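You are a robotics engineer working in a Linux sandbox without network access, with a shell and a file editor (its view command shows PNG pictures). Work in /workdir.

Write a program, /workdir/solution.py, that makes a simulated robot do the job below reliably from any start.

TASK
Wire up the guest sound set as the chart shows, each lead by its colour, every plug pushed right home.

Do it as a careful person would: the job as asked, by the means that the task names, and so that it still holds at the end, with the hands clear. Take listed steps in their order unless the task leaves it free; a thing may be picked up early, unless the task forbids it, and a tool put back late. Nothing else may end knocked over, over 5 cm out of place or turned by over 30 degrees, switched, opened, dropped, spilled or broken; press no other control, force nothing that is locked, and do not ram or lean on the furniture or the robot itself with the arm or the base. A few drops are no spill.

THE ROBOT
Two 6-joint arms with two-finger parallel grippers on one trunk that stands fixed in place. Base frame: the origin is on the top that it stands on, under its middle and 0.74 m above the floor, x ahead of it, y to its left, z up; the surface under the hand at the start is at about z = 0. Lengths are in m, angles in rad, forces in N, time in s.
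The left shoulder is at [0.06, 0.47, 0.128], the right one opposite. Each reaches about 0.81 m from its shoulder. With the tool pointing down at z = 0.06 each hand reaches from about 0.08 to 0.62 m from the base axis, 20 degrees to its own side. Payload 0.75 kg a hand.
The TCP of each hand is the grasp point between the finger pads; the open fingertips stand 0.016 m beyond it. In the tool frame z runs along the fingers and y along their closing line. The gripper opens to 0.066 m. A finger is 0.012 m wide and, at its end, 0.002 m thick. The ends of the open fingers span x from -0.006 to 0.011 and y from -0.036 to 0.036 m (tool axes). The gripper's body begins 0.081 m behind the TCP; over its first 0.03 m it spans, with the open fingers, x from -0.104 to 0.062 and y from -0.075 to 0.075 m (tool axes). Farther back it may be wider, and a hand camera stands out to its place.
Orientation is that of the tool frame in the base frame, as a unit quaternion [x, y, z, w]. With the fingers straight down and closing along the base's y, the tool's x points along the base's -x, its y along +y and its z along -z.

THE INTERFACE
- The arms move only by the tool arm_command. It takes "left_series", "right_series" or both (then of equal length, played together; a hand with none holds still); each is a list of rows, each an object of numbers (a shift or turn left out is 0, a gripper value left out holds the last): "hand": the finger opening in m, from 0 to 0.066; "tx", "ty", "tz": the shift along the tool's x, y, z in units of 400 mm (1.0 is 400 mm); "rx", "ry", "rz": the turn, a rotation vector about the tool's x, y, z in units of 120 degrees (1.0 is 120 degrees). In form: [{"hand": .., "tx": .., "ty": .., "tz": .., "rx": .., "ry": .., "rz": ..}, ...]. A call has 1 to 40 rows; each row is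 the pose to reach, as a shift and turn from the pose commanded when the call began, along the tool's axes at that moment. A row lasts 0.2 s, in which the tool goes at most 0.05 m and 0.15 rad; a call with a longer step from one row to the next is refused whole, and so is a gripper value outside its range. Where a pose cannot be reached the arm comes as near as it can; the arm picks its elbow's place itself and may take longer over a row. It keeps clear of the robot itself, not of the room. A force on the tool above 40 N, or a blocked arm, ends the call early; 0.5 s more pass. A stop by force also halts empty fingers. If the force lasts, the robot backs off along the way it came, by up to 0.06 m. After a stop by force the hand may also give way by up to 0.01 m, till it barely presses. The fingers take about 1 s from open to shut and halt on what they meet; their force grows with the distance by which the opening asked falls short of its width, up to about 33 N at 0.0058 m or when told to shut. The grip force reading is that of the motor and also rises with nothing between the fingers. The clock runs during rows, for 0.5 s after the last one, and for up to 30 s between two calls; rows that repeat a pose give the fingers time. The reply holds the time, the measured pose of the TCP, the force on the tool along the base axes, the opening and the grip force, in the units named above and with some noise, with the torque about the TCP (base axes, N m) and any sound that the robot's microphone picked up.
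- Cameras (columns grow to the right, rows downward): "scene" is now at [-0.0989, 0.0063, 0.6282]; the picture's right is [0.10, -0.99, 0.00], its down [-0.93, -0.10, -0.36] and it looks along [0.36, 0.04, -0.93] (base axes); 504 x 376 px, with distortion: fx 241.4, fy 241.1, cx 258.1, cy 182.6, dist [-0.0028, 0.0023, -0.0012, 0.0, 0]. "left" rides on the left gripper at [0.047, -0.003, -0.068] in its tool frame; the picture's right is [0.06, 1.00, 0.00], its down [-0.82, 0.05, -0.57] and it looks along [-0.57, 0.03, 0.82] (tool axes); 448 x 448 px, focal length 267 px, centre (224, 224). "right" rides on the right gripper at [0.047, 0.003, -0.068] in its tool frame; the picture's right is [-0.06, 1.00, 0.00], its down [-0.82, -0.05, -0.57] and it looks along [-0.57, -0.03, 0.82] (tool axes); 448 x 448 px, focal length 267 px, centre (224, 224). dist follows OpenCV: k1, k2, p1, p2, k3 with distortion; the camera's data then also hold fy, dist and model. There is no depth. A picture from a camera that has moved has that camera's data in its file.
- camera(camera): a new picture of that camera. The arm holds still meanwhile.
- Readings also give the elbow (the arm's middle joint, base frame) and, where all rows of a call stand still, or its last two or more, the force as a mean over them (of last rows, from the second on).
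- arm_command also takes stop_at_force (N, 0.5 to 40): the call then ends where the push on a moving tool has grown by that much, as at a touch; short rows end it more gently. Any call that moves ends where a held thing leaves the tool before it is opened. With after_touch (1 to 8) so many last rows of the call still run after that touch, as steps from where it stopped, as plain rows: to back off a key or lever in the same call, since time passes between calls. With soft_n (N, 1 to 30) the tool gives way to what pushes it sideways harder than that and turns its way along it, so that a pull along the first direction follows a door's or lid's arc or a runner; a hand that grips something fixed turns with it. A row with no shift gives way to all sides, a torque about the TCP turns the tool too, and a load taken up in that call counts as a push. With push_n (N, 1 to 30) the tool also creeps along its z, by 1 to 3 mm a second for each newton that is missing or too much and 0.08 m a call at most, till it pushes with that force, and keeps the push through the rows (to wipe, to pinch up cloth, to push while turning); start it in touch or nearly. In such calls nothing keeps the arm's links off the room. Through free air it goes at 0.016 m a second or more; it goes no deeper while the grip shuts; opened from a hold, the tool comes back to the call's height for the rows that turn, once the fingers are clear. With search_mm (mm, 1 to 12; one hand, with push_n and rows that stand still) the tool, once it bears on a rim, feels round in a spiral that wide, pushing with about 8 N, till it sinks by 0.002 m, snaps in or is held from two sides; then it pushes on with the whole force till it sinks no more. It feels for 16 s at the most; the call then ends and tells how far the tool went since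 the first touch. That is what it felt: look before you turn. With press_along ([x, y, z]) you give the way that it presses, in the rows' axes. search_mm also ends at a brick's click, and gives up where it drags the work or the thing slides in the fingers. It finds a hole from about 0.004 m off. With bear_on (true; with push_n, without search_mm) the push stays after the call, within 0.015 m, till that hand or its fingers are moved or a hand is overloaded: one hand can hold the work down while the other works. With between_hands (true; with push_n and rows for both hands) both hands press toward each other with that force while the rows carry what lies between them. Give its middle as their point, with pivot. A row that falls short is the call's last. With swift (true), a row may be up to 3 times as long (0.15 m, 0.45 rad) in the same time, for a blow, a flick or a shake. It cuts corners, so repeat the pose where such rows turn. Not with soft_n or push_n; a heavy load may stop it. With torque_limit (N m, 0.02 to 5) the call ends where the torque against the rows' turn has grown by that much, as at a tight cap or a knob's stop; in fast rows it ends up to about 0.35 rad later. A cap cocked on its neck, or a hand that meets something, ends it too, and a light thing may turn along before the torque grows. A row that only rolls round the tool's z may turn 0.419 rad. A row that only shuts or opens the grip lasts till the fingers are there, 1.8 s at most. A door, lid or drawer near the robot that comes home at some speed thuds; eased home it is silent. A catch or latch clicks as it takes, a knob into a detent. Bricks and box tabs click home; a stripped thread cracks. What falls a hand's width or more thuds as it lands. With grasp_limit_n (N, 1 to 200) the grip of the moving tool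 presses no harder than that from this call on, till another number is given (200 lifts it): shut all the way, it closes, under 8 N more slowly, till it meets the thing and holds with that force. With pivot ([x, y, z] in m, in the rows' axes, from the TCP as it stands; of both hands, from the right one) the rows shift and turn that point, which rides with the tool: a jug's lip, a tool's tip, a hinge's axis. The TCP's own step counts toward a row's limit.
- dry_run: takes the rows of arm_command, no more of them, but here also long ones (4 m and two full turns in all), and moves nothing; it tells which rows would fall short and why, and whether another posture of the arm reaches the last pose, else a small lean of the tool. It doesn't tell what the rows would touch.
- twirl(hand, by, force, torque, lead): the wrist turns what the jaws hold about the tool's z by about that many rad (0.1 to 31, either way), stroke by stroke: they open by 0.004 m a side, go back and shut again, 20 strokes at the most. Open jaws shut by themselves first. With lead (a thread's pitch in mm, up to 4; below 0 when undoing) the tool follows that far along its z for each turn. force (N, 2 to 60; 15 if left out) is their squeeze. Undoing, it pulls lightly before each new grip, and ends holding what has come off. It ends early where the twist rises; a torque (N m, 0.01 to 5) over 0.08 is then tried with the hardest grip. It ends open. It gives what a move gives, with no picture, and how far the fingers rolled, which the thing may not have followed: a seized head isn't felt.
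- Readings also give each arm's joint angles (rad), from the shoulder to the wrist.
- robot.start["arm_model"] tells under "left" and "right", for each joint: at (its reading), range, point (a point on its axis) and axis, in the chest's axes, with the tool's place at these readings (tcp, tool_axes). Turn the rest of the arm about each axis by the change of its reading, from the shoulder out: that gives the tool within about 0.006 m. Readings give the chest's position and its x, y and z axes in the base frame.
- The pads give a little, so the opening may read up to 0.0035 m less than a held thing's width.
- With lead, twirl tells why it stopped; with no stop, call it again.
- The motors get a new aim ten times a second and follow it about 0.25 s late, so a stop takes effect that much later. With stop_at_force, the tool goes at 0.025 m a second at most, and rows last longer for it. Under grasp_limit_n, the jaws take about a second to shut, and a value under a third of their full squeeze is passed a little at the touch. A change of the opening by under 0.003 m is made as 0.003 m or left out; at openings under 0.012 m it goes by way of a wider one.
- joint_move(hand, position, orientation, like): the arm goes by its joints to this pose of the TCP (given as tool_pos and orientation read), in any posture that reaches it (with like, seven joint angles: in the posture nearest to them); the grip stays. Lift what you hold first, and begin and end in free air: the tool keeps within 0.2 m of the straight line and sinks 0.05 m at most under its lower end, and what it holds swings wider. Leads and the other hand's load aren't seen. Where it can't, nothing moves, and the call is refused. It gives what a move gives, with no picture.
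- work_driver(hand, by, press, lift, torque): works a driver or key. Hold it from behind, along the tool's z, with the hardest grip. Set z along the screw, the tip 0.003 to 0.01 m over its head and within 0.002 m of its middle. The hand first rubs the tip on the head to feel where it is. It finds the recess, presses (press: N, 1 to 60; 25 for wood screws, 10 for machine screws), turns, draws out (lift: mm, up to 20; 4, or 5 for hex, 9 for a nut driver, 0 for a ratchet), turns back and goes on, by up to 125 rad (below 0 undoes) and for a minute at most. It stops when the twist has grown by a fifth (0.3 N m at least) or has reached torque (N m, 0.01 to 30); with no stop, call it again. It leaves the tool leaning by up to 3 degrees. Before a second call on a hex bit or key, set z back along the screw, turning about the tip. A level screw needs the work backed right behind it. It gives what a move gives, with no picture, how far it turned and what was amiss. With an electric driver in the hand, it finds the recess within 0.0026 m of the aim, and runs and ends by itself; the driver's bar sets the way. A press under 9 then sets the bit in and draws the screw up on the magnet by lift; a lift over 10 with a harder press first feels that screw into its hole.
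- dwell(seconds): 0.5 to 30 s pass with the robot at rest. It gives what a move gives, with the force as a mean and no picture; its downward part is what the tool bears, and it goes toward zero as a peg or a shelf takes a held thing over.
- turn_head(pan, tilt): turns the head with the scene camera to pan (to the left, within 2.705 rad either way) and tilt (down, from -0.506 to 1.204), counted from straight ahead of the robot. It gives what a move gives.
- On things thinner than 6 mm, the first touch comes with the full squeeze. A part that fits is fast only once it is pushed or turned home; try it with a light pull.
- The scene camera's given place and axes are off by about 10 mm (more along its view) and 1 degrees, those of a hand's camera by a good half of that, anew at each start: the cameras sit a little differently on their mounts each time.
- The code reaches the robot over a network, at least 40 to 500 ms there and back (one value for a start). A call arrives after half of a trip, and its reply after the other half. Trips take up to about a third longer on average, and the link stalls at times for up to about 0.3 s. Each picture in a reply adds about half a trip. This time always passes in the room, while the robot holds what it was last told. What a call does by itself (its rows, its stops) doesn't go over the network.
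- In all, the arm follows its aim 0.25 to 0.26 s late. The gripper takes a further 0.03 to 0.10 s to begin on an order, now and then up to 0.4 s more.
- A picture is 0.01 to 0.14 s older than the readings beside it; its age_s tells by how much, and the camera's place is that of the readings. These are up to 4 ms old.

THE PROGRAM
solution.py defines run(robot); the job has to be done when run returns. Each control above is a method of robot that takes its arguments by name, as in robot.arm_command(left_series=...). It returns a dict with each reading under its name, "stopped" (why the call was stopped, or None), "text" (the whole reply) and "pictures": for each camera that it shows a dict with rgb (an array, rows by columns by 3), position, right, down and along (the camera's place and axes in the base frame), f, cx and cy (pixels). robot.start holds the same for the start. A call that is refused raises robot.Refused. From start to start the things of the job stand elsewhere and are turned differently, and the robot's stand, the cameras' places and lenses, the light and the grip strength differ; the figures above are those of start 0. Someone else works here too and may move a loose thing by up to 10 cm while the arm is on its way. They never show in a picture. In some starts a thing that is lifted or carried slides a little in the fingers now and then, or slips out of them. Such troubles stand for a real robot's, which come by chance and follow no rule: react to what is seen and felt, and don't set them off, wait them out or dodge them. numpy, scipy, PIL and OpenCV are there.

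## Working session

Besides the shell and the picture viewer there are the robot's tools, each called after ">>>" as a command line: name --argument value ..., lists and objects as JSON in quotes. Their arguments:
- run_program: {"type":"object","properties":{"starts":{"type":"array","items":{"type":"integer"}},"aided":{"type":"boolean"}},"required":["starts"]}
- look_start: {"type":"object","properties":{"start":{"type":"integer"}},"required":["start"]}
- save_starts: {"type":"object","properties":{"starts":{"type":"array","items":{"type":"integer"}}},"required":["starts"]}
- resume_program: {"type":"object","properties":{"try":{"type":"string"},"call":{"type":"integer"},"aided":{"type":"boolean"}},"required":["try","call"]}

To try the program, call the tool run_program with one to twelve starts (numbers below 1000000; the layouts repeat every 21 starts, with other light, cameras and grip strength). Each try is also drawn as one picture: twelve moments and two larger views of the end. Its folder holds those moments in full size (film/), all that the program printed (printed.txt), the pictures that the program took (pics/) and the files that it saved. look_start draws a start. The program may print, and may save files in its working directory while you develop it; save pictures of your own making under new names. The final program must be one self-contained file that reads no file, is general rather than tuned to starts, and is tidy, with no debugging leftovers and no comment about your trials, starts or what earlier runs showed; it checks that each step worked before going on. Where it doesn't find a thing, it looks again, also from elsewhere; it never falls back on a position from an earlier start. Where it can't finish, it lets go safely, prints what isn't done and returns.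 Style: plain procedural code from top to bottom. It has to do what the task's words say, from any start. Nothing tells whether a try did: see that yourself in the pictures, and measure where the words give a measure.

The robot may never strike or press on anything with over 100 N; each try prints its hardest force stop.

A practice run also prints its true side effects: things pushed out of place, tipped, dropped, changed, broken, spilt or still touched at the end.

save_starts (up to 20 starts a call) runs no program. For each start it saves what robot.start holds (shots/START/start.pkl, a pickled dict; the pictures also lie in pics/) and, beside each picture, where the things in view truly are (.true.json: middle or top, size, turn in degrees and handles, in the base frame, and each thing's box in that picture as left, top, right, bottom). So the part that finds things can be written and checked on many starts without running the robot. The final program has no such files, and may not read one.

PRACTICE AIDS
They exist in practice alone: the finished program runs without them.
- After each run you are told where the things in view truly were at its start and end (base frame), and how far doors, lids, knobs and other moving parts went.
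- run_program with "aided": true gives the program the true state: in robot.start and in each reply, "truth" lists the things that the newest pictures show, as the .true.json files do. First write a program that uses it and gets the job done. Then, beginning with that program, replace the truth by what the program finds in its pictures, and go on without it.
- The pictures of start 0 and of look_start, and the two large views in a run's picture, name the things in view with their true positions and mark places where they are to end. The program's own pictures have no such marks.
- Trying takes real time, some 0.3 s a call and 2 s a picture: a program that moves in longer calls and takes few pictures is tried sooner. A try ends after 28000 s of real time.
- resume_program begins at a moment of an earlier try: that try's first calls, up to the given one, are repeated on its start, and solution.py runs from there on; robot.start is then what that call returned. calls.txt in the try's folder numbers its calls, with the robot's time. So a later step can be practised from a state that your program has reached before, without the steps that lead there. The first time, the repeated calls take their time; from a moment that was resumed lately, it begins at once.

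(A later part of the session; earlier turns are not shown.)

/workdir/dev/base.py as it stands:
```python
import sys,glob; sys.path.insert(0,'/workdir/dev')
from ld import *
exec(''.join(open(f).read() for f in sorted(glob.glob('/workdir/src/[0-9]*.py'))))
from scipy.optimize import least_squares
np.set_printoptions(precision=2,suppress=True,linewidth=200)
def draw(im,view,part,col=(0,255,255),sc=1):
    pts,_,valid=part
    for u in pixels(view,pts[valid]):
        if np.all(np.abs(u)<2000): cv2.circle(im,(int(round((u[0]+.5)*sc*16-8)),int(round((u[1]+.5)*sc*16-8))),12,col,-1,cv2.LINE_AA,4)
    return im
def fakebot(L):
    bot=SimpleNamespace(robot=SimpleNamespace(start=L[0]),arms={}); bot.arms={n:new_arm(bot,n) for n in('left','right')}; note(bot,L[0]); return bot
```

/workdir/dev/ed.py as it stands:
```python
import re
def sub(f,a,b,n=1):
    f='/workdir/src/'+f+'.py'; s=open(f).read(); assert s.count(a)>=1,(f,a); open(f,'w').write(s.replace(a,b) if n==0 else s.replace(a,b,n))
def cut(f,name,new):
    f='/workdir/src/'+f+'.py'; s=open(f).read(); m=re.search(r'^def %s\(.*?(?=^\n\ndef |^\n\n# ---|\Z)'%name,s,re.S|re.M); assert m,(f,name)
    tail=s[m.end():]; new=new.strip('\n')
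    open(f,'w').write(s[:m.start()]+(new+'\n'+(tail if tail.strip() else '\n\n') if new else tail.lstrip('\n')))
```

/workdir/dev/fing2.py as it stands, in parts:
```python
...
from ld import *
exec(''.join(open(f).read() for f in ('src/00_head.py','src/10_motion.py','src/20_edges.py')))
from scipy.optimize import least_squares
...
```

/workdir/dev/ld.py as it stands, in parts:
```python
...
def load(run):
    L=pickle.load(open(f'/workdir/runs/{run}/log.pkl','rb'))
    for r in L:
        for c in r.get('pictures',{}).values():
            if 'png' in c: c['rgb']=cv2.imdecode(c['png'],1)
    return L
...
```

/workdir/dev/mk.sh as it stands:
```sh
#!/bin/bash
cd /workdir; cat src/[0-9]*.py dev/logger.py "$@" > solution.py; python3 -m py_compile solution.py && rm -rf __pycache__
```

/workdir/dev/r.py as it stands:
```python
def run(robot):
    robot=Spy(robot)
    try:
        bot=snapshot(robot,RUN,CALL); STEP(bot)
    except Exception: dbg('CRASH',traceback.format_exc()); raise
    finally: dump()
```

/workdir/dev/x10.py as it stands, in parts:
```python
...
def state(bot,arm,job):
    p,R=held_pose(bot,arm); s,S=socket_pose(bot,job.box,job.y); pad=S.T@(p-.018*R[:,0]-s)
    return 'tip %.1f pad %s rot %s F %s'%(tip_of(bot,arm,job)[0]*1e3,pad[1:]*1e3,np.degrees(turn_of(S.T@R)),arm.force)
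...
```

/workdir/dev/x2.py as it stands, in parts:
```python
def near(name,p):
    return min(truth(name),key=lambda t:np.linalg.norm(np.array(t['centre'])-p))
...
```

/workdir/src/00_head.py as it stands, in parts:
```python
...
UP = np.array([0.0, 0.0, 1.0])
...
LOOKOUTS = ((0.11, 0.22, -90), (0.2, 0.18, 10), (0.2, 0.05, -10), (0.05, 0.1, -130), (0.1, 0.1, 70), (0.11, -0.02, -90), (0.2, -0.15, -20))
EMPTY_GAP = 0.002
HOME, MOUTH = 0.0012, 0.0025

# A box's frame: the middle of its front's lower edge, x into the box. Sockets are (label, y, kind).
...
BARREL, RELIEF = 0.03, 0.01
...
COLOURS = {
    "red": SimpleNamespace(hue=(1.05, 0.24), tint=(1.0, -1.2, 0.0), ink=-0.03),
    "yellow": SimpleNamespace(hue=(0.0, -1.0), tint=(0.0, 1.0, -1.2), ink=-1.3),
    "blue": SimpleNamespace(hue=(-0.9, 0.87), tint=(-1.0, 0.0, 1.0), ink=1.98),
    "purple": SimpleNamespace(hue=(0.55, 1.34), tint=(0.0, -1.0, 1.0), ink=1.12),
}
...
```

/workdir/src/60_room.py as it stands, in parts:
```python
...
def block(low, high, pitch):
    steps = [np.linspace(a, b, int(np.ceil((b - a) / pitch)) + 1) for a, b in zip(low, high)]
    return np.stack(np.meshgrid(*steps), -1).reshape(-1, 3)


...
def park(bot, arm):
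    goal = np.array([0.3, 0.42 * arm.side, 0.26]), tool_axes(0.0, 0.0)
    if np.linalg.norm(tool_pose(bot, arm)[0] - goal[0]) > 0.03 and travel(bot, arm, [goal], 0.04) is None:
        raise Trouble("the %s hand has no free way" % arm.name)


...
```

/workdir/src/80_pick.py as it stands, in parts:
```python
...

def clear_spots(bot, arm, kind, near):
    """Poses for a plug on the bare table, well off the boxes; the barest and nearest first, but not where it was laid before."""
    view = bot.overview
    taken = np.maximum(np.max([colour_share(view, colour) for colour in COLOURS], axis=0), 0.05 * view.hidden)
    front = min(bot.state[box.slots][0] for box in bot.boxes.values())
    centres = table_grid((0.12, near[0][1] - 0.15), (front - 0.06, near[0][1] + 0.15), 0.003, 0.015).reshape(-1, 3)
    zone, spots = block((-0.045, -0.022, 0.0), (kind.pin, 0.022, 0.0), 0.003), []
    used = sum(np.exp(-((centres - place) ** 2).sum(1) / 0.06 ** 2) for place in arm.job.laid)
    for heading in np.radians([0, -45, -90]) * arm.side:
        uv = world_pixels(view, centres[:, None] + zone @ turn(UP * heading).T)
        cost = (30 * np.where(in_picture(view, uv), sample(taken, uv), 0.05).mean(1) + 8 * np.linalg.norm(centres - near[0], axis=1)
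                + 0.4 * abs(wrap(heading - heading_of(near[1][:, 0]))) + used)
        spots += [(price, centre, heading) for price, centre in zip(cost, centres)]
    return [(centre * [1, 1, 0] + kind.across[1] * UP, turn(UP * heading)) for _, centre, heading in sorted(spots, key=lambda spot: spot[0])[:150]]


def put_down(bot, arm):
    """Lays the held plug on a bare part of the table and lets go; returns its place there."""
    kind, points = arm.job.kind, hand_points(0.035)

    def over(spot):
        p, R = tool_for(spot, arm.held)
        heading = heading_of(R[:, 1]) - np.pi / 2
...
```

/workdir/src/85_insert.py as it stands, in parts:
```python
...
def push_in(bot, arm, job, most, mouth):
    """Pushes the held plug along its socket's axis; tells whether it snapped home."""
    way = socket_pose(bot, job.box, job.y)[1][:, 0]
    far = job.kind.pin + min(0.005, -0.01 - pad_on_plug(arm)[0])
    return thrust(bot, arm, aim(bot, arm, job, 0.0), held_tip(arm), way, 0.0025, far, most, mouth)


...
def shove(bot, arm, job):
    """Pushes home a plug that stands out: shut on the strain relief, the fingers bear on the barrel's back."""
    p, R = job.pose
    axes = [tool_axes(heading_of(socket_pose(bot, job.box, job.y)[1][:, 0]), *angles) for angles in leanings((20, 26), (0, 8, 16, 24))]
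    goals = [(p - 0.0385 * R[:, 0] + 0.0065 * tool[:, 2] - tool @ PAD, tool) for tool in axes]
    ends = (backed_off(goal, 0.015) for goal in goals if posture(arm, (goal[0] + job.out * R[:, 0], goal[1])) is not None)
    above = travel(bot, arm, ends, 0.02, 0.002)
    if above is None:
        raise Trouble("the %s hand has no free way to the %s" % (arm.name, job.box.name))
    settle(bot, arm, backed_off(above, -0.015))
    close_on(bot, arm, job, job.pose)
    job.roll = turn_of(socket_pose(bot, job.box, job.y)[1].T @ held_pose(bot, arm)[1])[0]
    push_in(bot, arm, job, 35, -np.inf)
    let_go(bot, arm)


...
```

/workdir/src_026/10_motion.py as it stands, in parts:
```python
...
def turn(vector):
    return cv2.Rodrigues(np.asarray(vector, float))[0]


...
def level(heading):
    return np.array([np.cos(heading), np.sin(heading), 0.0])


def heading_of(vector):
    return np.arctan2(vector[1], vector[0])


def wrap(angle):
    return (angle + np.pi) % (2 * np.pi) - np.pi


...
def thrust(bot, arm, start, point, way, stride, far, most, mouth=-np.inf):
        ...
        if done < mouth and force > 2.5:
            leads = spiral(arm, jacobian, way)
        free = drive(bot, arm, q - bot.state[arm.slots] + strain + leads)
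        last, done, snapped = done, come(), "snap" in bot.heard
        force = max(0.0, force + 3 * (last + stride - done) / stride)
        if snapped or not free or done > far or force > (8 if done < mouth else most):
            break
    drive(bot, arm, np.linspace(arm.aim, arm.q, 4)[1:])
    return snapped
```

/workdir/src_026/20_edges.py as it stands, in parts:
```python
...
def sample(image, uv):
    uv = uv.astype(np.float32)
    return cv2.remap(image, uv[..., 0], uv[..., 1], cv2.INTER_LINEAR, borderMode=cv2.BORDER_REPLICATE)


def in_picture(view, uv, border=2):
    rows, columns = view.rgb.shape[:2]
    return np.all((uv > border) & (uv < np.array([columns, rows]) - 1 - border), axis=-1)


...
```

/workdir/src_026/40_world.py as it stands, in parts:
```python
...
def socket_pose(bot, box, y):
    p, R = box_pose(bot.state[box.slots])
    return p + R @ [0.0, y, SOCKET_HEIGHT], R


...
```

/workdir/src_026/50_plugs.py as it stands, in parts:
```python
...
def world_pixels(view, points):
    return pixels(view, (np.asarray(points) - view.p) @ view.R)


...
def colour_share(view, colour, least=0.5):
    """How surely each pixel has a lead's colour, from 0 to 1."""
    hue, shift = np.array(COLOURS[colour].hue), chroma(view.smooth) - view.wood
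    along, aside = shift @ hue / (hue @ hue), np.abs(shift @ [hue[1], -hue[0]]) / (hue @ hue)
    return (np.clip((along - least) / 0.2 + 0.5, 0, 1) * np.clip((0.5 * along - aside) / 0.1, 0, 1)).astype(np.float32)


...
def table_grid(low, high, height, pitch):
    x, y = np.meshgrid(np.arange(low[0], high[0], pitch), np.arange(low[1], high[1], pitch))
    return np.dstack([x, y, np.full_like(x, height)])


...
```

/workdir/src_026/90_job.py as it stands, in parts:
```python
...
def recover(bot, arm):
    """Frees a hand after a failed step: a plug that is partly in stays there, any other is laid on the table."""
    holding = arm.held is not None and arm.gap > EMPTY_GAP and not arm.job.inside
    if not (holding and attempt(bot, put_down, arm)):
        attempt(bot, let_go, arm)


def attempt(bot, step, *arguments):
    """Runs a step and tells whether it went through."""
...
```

```bash
cd /workdir && grep -E "see_box mic|SEAT" runs/028_start525015/dbg.txt | cut -c1-120; sed -n '/CONNECT purple field/,/CONNECT blue head/p' runs/028_start525015/dbg.txt | grep -E "push|THRUST|INSPECT|HEARD|closed|settled|STOP" | cut -c1-140 | head -50; echo; sed -n '/^\[31[5-9]\]/,/^\[39[0-9]\]/p' runs/028_start1050/dbg.txt | grep -v "lying\|grasp\|find"| cut -c1-150 | head -75; python3 dev/show.py 028_start525015 4 0.8 220-267
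```

```text
[10] see_box mic preamp True ((61, 65), (28, 28), (12, 12)) 1.6 [316.5 204.5  -0.6]
[14] SEAT mic preamp
[27] see_box mic preamp True ((62, 74), (28, 28), (12, 12)) 0.8 [331.5 205.8   0.5]
[27] SEAT audio interface
[43] SEAT jingle player
[68] SEAT headphone amp
[83] SEAT field recorder
[137] see_box mic preamp True ((62, 74), (28, 28), (12, 12)) 0.7 [331.  205.5   0.3]
[176] see_box mic preamp True ((62, 71), (14, 14), (0, 0)) 1.1 [331.4 205.   -0.2]
[487] see_box mic preamp False ((11, 71), (12, 14), (0, 0)) 3.6 [331.1 204.   -0.2]
[489] see_box mic preamp True ((65, 68), (14, 14), (0, 0)) 3.9 [289.  217.3  -4.6]
[297] INSPECT purple field recorder False out 4.5 (0, 62) [] []
[304]   settled [-0.3 -0.4  0.2] [-2.5 -4.   0.5]
[305]   closed st -22.5 dep 3.8 tilt 14.8 yaw -0.0 roll 0.0 gap 16.9
[316]     push 0 tip [-2.1  0.   0.2] pad [0.  0.4] rot [0.3 0.4 0. ] F [-4.5 -1.8  0.2]
[317]     push 1 tip [0.2 0.5 0.6] pad [0.4 0.8] rot [0.3 0.4 0.1] F [-3.9 -1.2 -1.6]
[318]     push 1 tip [ 1.3  0.2 -0.2] pad [0.1 0. ] rot [0.3 0.6 0.1] F [-6.5 -1.6  1.4]
[319]     push 3 tip [3.  0.4 0.4] pad [0.4 0.4] rot [ 0.5  0.2 -0. ] F [-4.3 -1.5 -4.8]
[320]     push 4 tip [2.9 0.3 0.1] pad [0.4 0.2] rot [ 0.5  0.2 -0.1] F [-10.4  -2.1   2.3]
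[321]     push 7 tip [4.  0.5 0.3] pad [0.5 0.4] rot [0.4 0.2 0.1] F [-12.8  -2.6   1.5]
[322]     push 9 tip [5.3 0.8 0.3] pad [0.7 0.3] rot [0.3 0.2 0.4] F [-15.8  -1.5   2.1]
[323] HEARD snap
[323]     push 10 tip [ 7.6  0.6 -0.1] pad [0.4 0.1] rot [0.4 0.3 0.3] F [-14.2  -2.5  -2. ]
[324]     push 10 tip [8.2 0.  0.1] pad [-0.1  0.2] rot [0.2 0.2 0.3] F [ 2.3  1.  -3.8]
[324]   THRUST True
[328] INSPECT purple field recorder True out 1.4 (62, 62) [] []
[332]   settled [ 0.4 -0.9 -1.3] [-0.3 -0.3  2.3]
[333]   closed st -35.8 dep 7.3 tilt 21.0 yaw -0.0 roll 0.0 gap 11.5
[334]     push 0 tip [ 7.4 -0.5 -1.3] pad [-0.3 -0.8] rot [-0.1  1.  -0.4] F [-7.7 -2.1  4.6]
[335]     push 3 tip [ 7.5  0.3 -1.4] pad [ 0.4 -0.9] rot [-0.1  1.  -0.3] F [-9.6 -2.2  2.1]
[336]     push 6 tip [ 8.3  1.  -1.3] pad [ 1. -1.] rot [-0.1  0.7 -0.1] F [-13.2  -1.9   2.5]
[337]     push 8 tip [ 8.4  1.2 -1.2] pad [ 1.2 -0.9] rot [-0.1  0.6 -0.1] F [-16.2  -2.2   2.7]
[338]     push 11 tip [ 8.4  1.1 -1.2] pad [ 1.2 -0.9] rot [-0.1  0.6 -0.2] F [-19.9  -1.8   2.1]
[339]     push 14 tip [ 8.6  1.5 -1.1] pad [ 1.6 -0.8] rot [ 0.   0.6 -0.1] F [-22.6  -1.9   2.3]
[340]     push 17 tip [ 8.8  1.9 -1. ] pad [ 1.9 -0.7] rot [ 0.1  0.5 -0.1] F [-27.   -2.2   3.6]
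[341]     push 19 tip [ 8.8  2.  -1. ] pad [ 2.  -0.7] rot [0.1 0.5 0.1] F [-28.6  -1.2   3.9]
[342]     push 22 tip [ 8.3  1.9 -1.5] pad [ 1.8 -1.2] rot [0.1 0.6 0.1] F [-31.2  -0.8   3.4]
[343]     push 26 tip [ 8.3  1.8 -1.5] pad [ 1.8 -1.2] rot [ 0.1  0.6 -0. ] F [-34.7  -2.    2.1]
[344]     push 29 tip [ 8.4  1.9 -1.4] pad [ 2.  -1.2] rot [ 0.2  0.5 -0.1] F [-38.2  -3.2   1.6]
[345] STOP stopped in row 2 (right hand): the force on the tool passed its limit at 43 N (the readings are from after the
[345]     push 32 tip [ 8.1  1.7 -1.6] pad [ 1.8 -1.3] rot [ 0.3  0.6 -0.4] F [ 0.2 -1.1  0.5]
[346]     push 35 tip [ 8.8  2.2 -1. ] pad [ 2.4 -0.7] rot [ 0.4  0.5 -0.4] F [-1.1 -0.7  0.5]
[346]   THRUST False
[350] INSPECT purple field recorder True out 0.7 (62, 62) [] []
[496] INSPECT purple field recorder True out 0.6 (62, 62) [] []

[315]     push 0 tip [11.6  0.4  0.9] pad [0.5 0.4] rot [-0.1 -0.6 -0.1] F [-4.5 -4.8 -0.2]
[316]     push 1 tip [11.6  0.5  0.6] pad [0.5 0.4] rot [-0.2 -0.3  0. ] F [-5.5 -4.5  2.4]
[317]     push 4 tip [12.5  1.9  0.6] pad [1.8 0.2] rot [ 0.  -0.5  0.2] F [-7.6 -3.3  1.4]
[318]     push 6 tip [13.6  1.5  0.7] pad [1.2 0.3] rot [-0.1 -0.6  0.4] F [-11.   -5.4   1. ]
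[319]     push 8 tip [13.9  1.3  0.4] pad [ 1.  -0.1] rot [-0.2 -0.6  0.4] F [-12.7  -6.2   0.8]
[320]     push 11 tip [20.3  1.7 -0.1] pad [ 1.2 -1.3] rot [ 0.  -1.4  0.6] F [-14.   -3.6  -2.3]
[321]     push 6 tip [20.4  1.4 -0.8] pad [ 0.9 -1.3] rot [-0.1 -0.7  0.6] F [-12.1  -6.5  -1.7]
[322]     push 9 tip [20.5  1.6 -0.3] pad [ 1.1 -0.8] rot [-0.1 -0.7  0.7] F [-15.5  -6.6  -1.3]
[323]     push 12 tip [20.5  1.5 -0.7] pad [ 0.9 -1.2] rot [-0.2 -0.6  0.6] F [-17.2  -6.8  -1. ]
[324]     push 15 tip [20.6  1.5 -0.4] pad [ 0.9 -0.9] rot [-0.3 -0.6  0.7] F [-18.4  -2.2   0. ]
[325]     push 18 tip [21.2  1.7 -0.2] pad [ 1.1 -0.8] rot [-0.3 -0.8  0.8] F [-21.2  -5.1  -1.4]
[326]     push 20 tip [21.8  1.6 -0.8] pad [ 0.8 -1.6] rot [-0.4 -0.9  0.9] F [-22.6  -2.9  -2.8]
[327]     push 22 tip [22.4  1.9 -0.5] pad [ 1.  -1.4] rot [-0.4 -1.1  1.1] F [-26.2  -7.2  -1.8]
[328] HEARD snap
[328]     push 24 tip [30.5 -0.7  1. ] pad [-1.1 -0.4] rot [-0.2 -1.7  0.5] F [ 4.   1.7 -4.7]
[328]   THRUST False
[329] see_box headphone amp False ((15, 22), (0, 0), (0, 0)) 0.5 [320.8 -88.4   1.1]
[330]     push 0 tip [29.5 -0.1 -0.8] pad [-0.3 -0.7] rot [-0.4  0.1  0.2] F [-3.1 -4.2  0.2]
[331]     push 4 tip [29.6  0.4 -1.2] pad [ 0.2 -1.1] rot [-0.4  0.1  0.3] F [-8.4 -6.5 -0.3]
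[332]     push 6 tip [32.1  0.2 -1.3] pad [-0.  -1.3] rot [-0.4 -0.1  0.2] F [-8.7 -4.5 -1.9]
[333]     push 6 tip [32.   0.4 -0.6] pad [ 0.2 -0.5] rot [-0.5  0.1  0.2] F [-12.9  -8.2  -1. ]
[334]     push 10 tip [31.9  0.2 -1.5] pad [ 0.  -1.4] rot [-0.6  0.1  0.2] F [-14.8  -5.8  -0.3]
[335]     push 13 tip [32.3  1.  -0.9] pad [ 0.6 -0.9] rot [-0.5  0.1  0.4] F [-19.8  -6.4  -0.1]
[336]     push 15 tip [32.3  1.  -0.9] pad [ 0.6 -0.9] rot [-0.5  0.1  0.4] F [-23.4  -8.7  -0.7]
[337]     push 18 tip [32.3  1.  -0.9] pad [ 0.6 -0.9] rot [-0.5  0.1  0.4] F [-25.6  -6.7   0.4]
[338]     push 21 tip [32.3  1.  -0.9] pad [ 0.6 -0.9] rot [-0.5  0.1  0.4] F [-29.4  -7.9  -1.1]
[339]     push 24 tip [32.4  0.5 -0.9] pad [ 0.1 -0.8] rot [-0.7  0.   0.5] F [-0.7 -1.2 -5.2]
[339]   THRUST False
[340] TROUBLE in connect the blue plug is not in the fingers
[340] RECOVER the blue plug is not in the fingers
[342] CONNECT blue headphone amp
[344] see_box headphone amp True ((65, 70), (14, 14), (0, 0)) 1.1 [320.7 -88.4   1.1]
[344] INSPECT blue headphone amp True out -0.9 (63, 63) [] []
[344] CONNECT blue audio interface
[346] see_box audio interface True ((54, 64), (61, 61), (28, 28)) 3.4 [328.3 100.3  -0.3]
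[346] INSPECT blue audio interface False out 15.0 (0, 65) [] []
[348] SEEK blue audio interface [225.7  -4.4   2.3] h83 p-1
[353]   settled [-1.2 -2.8  0.3] [-1.8 -1.6  9.7]
[354]   closed st -20.9 dep 4.9 tilt 12.6 yaw -0.0 roll 0.0 gap 12.6
[356]   HELD st -21.4 dep 4.4 tilt 11.6 yaw -0.1 roll 0.0 gap 12.5 True
[358]   watch tip [-26.    0.3  -1.6] [ 0.2 -0.6  0.5] st -21.6 dep 4.2 tilt 10.8 yaw 0.4 roll 0.0 gap 12.6 (36, 36) ((12, 16), (28, 28), (12, 12)) F 
[360]   watch tip [-12.9  -2.1  -1.8] [-0.5 -1.4  0.4] st -21.9 dep 3.9 tilt 10.0 yaw 0.3 roll 0.0 gap 12.6 (36, 36) ((9, 13), (20, 20), (12, 12)) F [
[362]   watch tip [-7.7  0.2  0.7] [ 0.  -0.1 -0. ] st -21.9 dep 3.9 tilt 9.7 yaw 0.3 roll 0.0 gap 12.6 (36, 36) ((11, 15), (24, 24), (5, 5)) F [ -3.7
[364]   watch tip [-4.9  0.5 -0. ] [0.1 0.  0. ] st -21.8 dep 4.0 tilt 9.8 yaw 0.3 roll 0.0 gap 12.6 (36, 36) ((10, 14), (23, 23), (5, 5)) F [ -3.7 -1
[365]     push 0 tip [-1.9  0.2  0.4] pad [0.1 0.4] rot [ 0.1 -0.   0. ] F [ -3.7 -11.3  -0.8]
[366]     push 0 tip [ 0.1  0.4 -0.6] pad [ 0.4 -0.6] rot [-0.   0.   0.1] F [ -3.7 -12.5  -0.6]
[367]     push 1 tip [ 2.   0.2 -0.1] pad [ 0. -0.] rot [0.1 0.1 0.2] F [ -5.4 -11.7   0.7]
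[368]     push 1 tip [ 2.6  0.6 -0.4] pad [ 0.5 -0.4] rot [-0.1  0.   0.1] F [ -7.3 -12.8  -0.4]
[369]     push 4 tip [2.8 1.1 0.8] pad [1.  0.8] rot [ 0.  -0.   0.1] F [ -9.  -11.8   1.6]
[370]     push 6 tip [2.9 1.4 0.9] pad [1.3 0.8] rot [ 0.1 -0.   0.2] F [-11.2  -8.1   2. ]
[371]     push 9 tip [11.   0.4  2.2] pad [0.4 1.6] rot [ 0.4 -0.8 -0. ] F [-12.1 -10.3  -1.7]
[372]     push 3 tip [10.8  0.7  1.2] pad [0.5 1. ] rot [-0.3 -0.2  0.3] F [ -8.4 -13.2  -0.1]
[373]     push 6 tip [11.   1.3  2.2] pad [1. 2.] rot [-0.2 -0.2  0.3] F [-12.8 -13.3  -0.6]
[374]     push 9 tip [12.4  0.3  0.5] pad [0.1 0.3] rot [-0.3 -0.3  0.3] F [-11.2  -5.4   0.1]
[375]     push 10 tip [12.5  0.8  0.5] pad [0.5 0.3] rot [-0.2 -0.3  0.3] F [-10.8  -2.6   2.3]
[376]     push 13 tip [18.3  0.6  0.5] pad [ 0.2 -0.2] rot [-0.1 -0.8  0.5] F [-14.6  -3.8  -0.7]
[377]     push 9 tip [18.6  1.1  0.6] pad [0.8 0. ] rot [-0.4 -0.7  0.4] F [-10.9   2.3   2.3]
[378]     push 11 tip [18.1  0.9 -0.2] pad [ 0.5 -0.7] rot [-0.5 -0.6  0.5] F [-11.9   4.    2.8]
[379]     push 15 tip [18.6  1.4  0. ] pad [ 0.8 -0.5] rot [-0.5 -0.7  0.6] F [-21.4 -16.3  -2. ]
[380]     push 17 tip [20.9  1.2 -0.1] pad [ 0.5 -0.9] rot [-0.6 -1.   0.8] F [-20.7  -8.2  -1.2]
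[381] STOP stopped in row 2 (right hand): the arm was blocked; the commanded pose is now the measured one
[381]     push 18 tip [21.2  1.5 -0.5] pad [ 0.9 -1.2] rot [-0.5 -0.9  0.8] F [ -3.6 -11.2  -3.8]
[382]     push 20 tip [21.2  1.5  0.1] pad [ 0.9 -0.6] rot [-0.5 -0.9  0.7] F [ -3.5 -10.2  -3.6]
[382]   THRUST False
[384]     push 0 tip [20.7  0.1  0.1] pad [0.1 0.1] rot [-0.7  0.   0.1] F [ -4.8 -10.9   1.2]
[385]     push 3 tip [20.6  0.  -0.3] pad [-0.2 -0.2] rot [-0.9  0.1  0.3] F [-10.1 -13.9   2.2]
[386]     push 6 tip [21.3 -0.1  0.2] pad [-0.3  0.1] rot [-1.1 -0.2  0.3] F [-12.8 -10.5   3.2]
[387]     push 8 tip [21.2 -0.1 -1.3] pad [-0.4 -1.5] rot [-1.  -0.2  0.4] F [-10.9   1.3   6.1]
[388]     push 11 tip [21.4  0.3 -0.3] pad [ 0.1 -0.5] rot [-1.  -0.2  0.3] F [-19.2 -14.2   2.5]
[389]     push 14 tip [26.9  0.  -0.8] pad [-0.3 -1.8] rot [-1.2 -1.2  0.4] F [-15.7  -5.1   4.7]
[390]     push 11 tip [29.6 -0.1  0.1] pad [-0.5 -0.8] rot [-1.2 -1.1  0.5] F [-15.6 -12.4   0.8]
```

View /workdir/view/m.png

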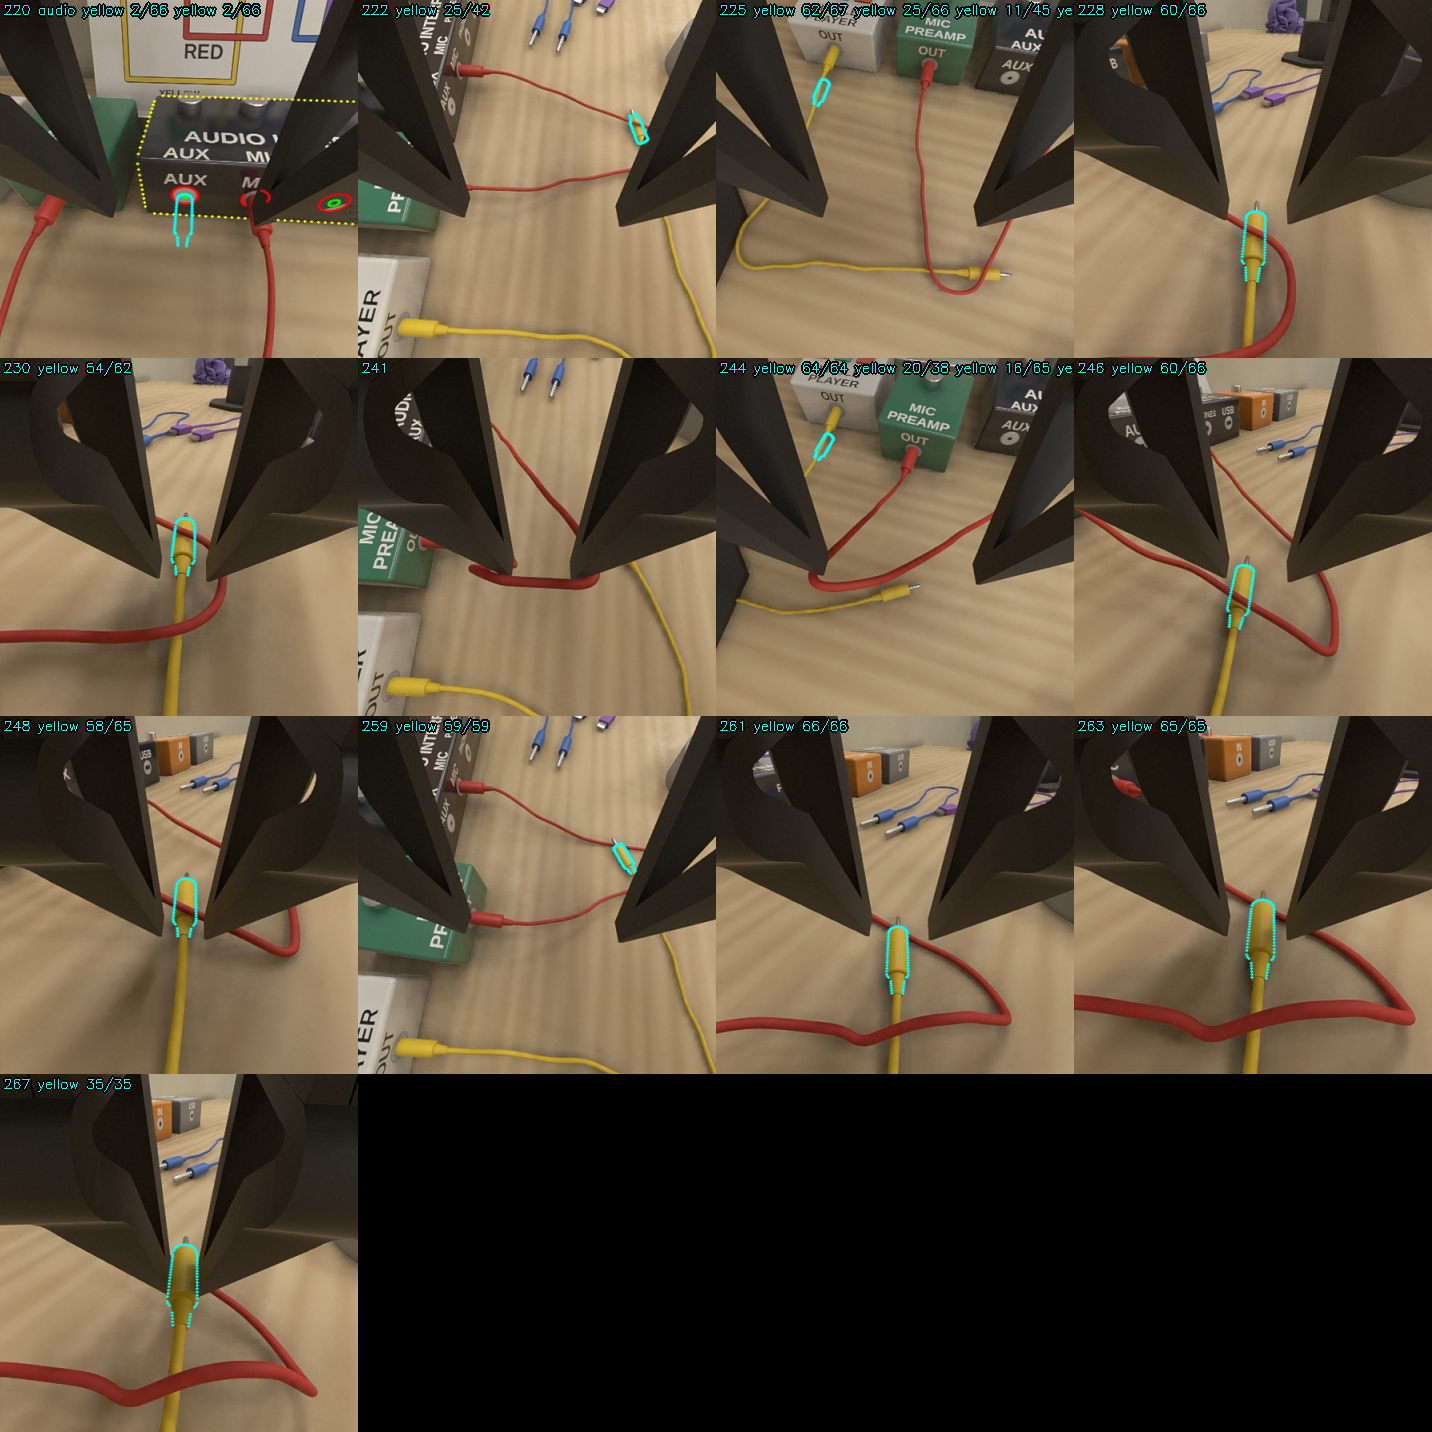

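```bash
cd /workdir && cat > /tmp/r1.py <<'EOF'
RUN,CALL='028_start525015',234
def STEP(bot):
    arm=bot.arms['left']; job=arm.job
    bot.robot.turn_head(pan=0.7,tilt=1.2)
    L=pickle.load(open('/workdir/runs/%s/log.pkl'%RUN,'rb'))
    def shot(): bot.robot.camera(camera='scene'); bot.robot.camera(camera='left')
    shot()
    for r in L:
        if r.get('n',0) in range(235,241):
            a=r['args']; print(r['n'],len(a['left_series']),a['left_series'][-1],r['left_tool_pos'],r['left_finger_gap'],r['left_contact_force'])
            bot.robot.arm_command(**a); shot()
EOF
dev/mk.sh dev/r.py /tmp/r1.py
```

```text
(no output)
```

>>> resume_program --try "028_start525015" --call 234

```text
start 525015: the program ran to its end; ended at 326 s after 21 calls; force stops 0; side effects: guest red lead is still touched; picture: runs/029_start525015/film.png
truly, at the start (base frame, m): yellow lead middle [0.128, 0.241, 0.003]; yellow plug middle [0.102, 0.1, 0.006], turned 178.0 degrees; yellow plug middle [0.143, 0.098, 0.006], turned 178.0 degrees; red lead middle [0.226, 0.307, 0.003]; red plug middle [0.216, 0.156, 0.007], turned -176.0 degrees; red plug middle [0.257, 0.159, 0.007], turned -176.0 degrees; blue lead middle [0.208, -0.204, 0.003]; blue plug middle [0.198, -0.05, 0.007], turned -14.0 degrees; blue plug middle [0.239, -0.06, 0.007], turned -14.0 degrees; purple lead middle [0.077, -0.259, 0.003]; purple plug middle [0.128, -0.128, 0.006], turned -30.0 degrees; purple plug middle [0.165, -0.149, 0.006], turned -30.0 degrees; mic preamp middle [0.363, 0.205, 0.037], turned -91.0 degrees; headphone amp middle [0.346, -0.191, 0.037], turned -92.0 degrees; audio interface middle [0.361, 0.018, 0.039], turned -86.0 degrees; jingle player middle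 [0.326, 0.331, 0.032], turned -97.0 degrees
truly, at the end (base frame, m): yellow lead middle [0.136, 0.354, 0.008]; yellow plug middle [0.126, 0.201, 0.006], turned -149.0 degrees; yellow plug middle [0.318, 0.33, 0.03], turned -90.0 degrees; red lead middle [0.236, 0.189, 0.088]; red plug middle [0.324, 0.052, 0.03], turned -92.0 degrees; red plug middle [0.321, 0.208, 0.03], turned -93.0 degrees; blue lead middle [0.208, -0.204, 0.003]; blue plug middle [0.198, -0.05, 0.007], turned -14.0 degrees; blue plug middle [0.239, -0.06, 0.007], turned -14.0 degrees; purple lead middle [0.077, -0.259, 0.003]; purple plug middle [0.128, -0.128, 0.006], turned -30.0 degrees; purple plug middle [0.165, -0.149, 0.006], turned -30.0 degrees; mic preamp middle [0.377, 0.205, 0.037], turned -93.0 degrees; jingle player middle [0.381, 0.33, 0.032], turned -90.0 degrees; field recorder middle [0.381, -0.324, 0.031], turned -90.0 degrees; audio interface middle [0.379, 0.02, 0.039], turned -91.0 degrees
235 9 {'tx': 0.09471556295706128, 'ty': -0.0006570424555679821, 'tz': -0.09965539270702631, 'rx': 0.002200280795321882, 'ry': -0.005181590354734227, 'rz': 0.004337456424822753} [0.0985, 0.184, 0.042] 0.0063 [1.6, -0.6, -4.6]
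236 10 {'tx': 0.14239321761353513, 'ty': 0.06160236616965761, 'tz': 0.014224077785945283, 'rx': -0.07791241304300911, 'ry': 0.013528666246588923, 'rz': -0.2810579064327923} [0.1134, 0.2319, 0.032] 0.0063 [6.5, -4.6, 3.2]
237 3 {'tx': 0.007371066300370517, 'ty': 0.0010514080023849022, 'tz': 0.0315776955131373, 'rx': -0.0006840771069435244, 'ry': -0.000566049931393522, 'rz': -0.00029593419721281924} [0.1132, 0.2306, 0.0204] 0.0063 [6.6, -5.4, 3.1]
238 1 {'hand': 0.020999999999999998} [0.1145, 0.2317, 0.0191] 0.0143 [7.9, -3.7, 2.2]
239 3 {'tx': -0.011381557600699659, 'ty': -0.007790857581156296, 'tz': -0.06688414936253634, 'rx': 0.007065312956008558, 'ry': -0.004616430818428865, 'rz': 0.001949688178133887} [0.1145, 0.2354, 0.0427] 0.0145 [8.7, -6.5, -4.2]
240 17 {'tx': -0.2507860324095641, 'ty': 0.2020339895341259, 'tz': -0.23728977025762477, 'rx': -0.004845143725233404, 'ry': 0.2609499779800937, 'rz': 0.3918196679910859, 'hand': 0.066} [0.2137, 0.2431, 0.1543] 0.0253 [-2.2, 1.3, -2.1]
```

```bash
cd /workdir && python3 dev/show.py 029_start525015 4 0.8 0-100
```

```text
Traceback (most recent call last):
  File "/workdir/dev/show.py", line 23, in <module>
    sheet(ims,cols)
    ~~~~~^^^^^^^^^^
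  File "/workdir/dev/ld.py", line 18, in sheet
    H=max(i.shape[0] for i in ims);W=max(i.shape[1] for i in ims)
ValueError: max() iterable argument is empty
```

View /workdir/view/m.png

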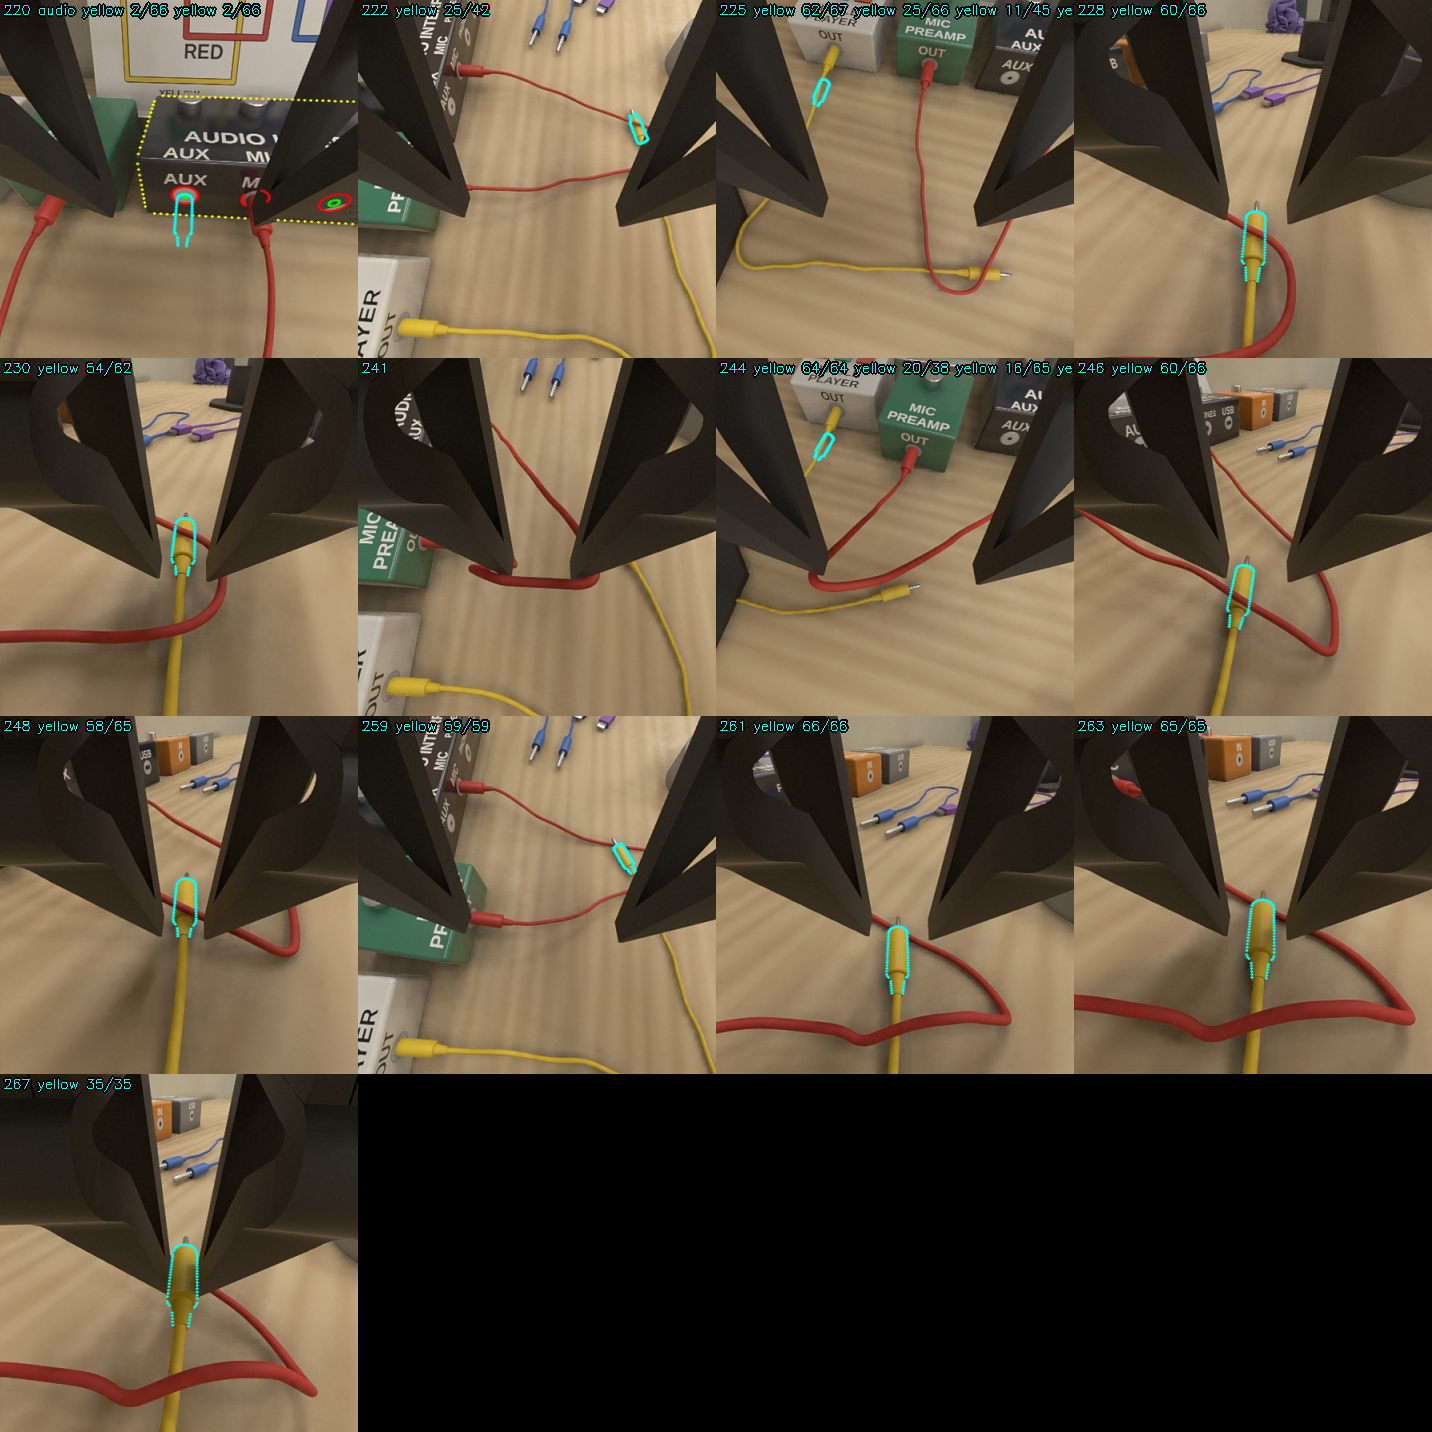

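```bash
cd /workdir && python3 dev/show.py 029_start525015 4 0.8 230-300
```

```text
(no output)
```

View /workdir/view/m.png

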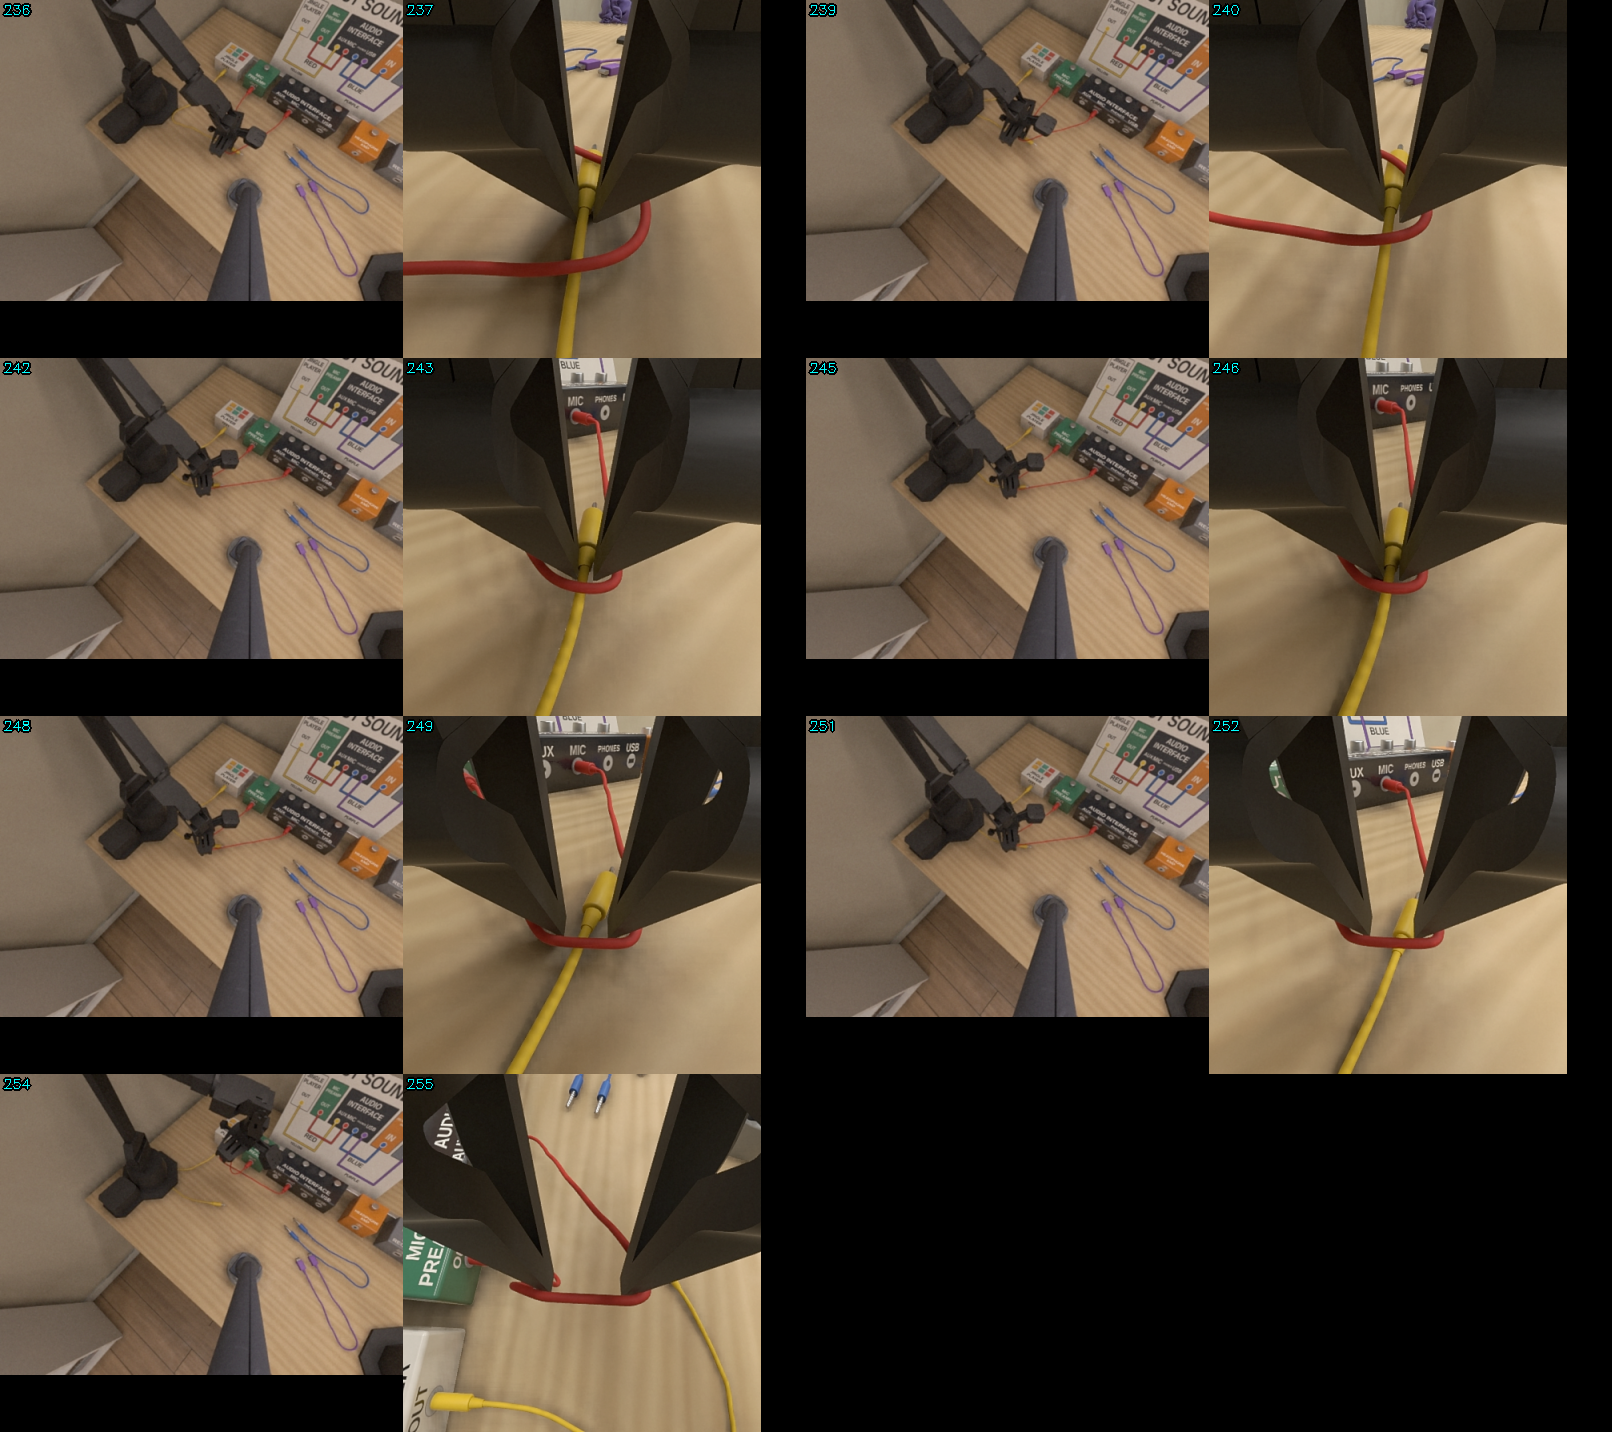

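```bash
cd /workdir && cat > /tmp/e.py <<'EOF'
exec(open('/workdir/dev/ed.py').read())
sub('10_motion','''    return snapped
''','''    return snapped or "snap" in bot.heard
''')
sub('85_insert','push_in(bot, arm, job, 35, -np.inf)','push_in(bot, arm, job, 30, -np.inf)')
sub('00_head','EMPTY_GAP = 0.002\n','EMPTY_GAP = 0.002\nSLACK_CORD = 0.45\n')
cut('80_pick','clear_spots','''
def clear_spots(bot, arm, kind, near):
    """Poses for a plug on the bare table, well off the boxes, the best first.

    A good one is bare and near, has not been tried, and leaves a plugged-in cord slack, should the fingers be in its loop.
    """
    view = bot.overview
    taken = np.maximum(np.max([colour_share(view, colour) for colour in COLOURS], axis=0), 0.05 * view.hidden)
    front = min(bot.state[box.slots][0] for box in bot.boxes.values())
    centres = table_grid((0.12, near[0][1] - 0.15), (front - 0.06, near[0][1] + 0.15), 0.003, 0.015).reshape(-1, 3)
    anchors = [socket_pose(bot, job.box, job.y)[0] for job in bot.jobs if job.inside and job.arm is arm and job.colour != arm.job.colour]
    tried = sum(np.exp(-((centres - place) ** 2).sum(1) / 0.06 ** 2) for place in arm.job.laid)
    zone, spots = block((-0.045, -0.022, 0.0), (kind.pin, 0.022, 0.0), 0.003), []
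    for heading in np.radians([0, -45, -90]) * arm.side:
        uv = world_pixels(view, centres[:, None] + zone @ turn(UP * heading).T)
        span = sum(np.linalg.norm(centres - BARREL * level(heading) - anchor, axis=1) for anchor in anchors)
        cost = (30 * np.where(in_picture(view, uv), sample(taken, uv), 0.05).mean(1) + 8 * np.linalg.norm(centres - near[0], axis=1)
                + 0.4 * abs(wrap(heading - heading_of(near[1][:, 0]))) + tried + 50 * np.maximum(0, span - SLACK_CORD))
        spots += [(price, centre, heading) for price, centre in zip(cost, centres)]
    spots.sort(key=lambda spot: spot[0])
    return [(centre * [1, 1, 0] + kind.across[1] * UP, turn(UP * heading)) for _, centre, heading in spots[:150]]
''')
EOF
python3 /tmp/e.py && cat > /tmp/r1.py <<'EOF'
RUN,CALL='028_start525015',218
def STEP(bot):
    job=[j for j in bot.jobs if j.label=='AUX'][0]
    for _ in range(3):
        if not attempt(bot, connect, job): recover(bot, job.arm)
        elif job.home: break
    park(bot,job.arm)
EOF
dev/mk.sh dev/r.py /tmp/r1.py
```

```text
(no output)
```

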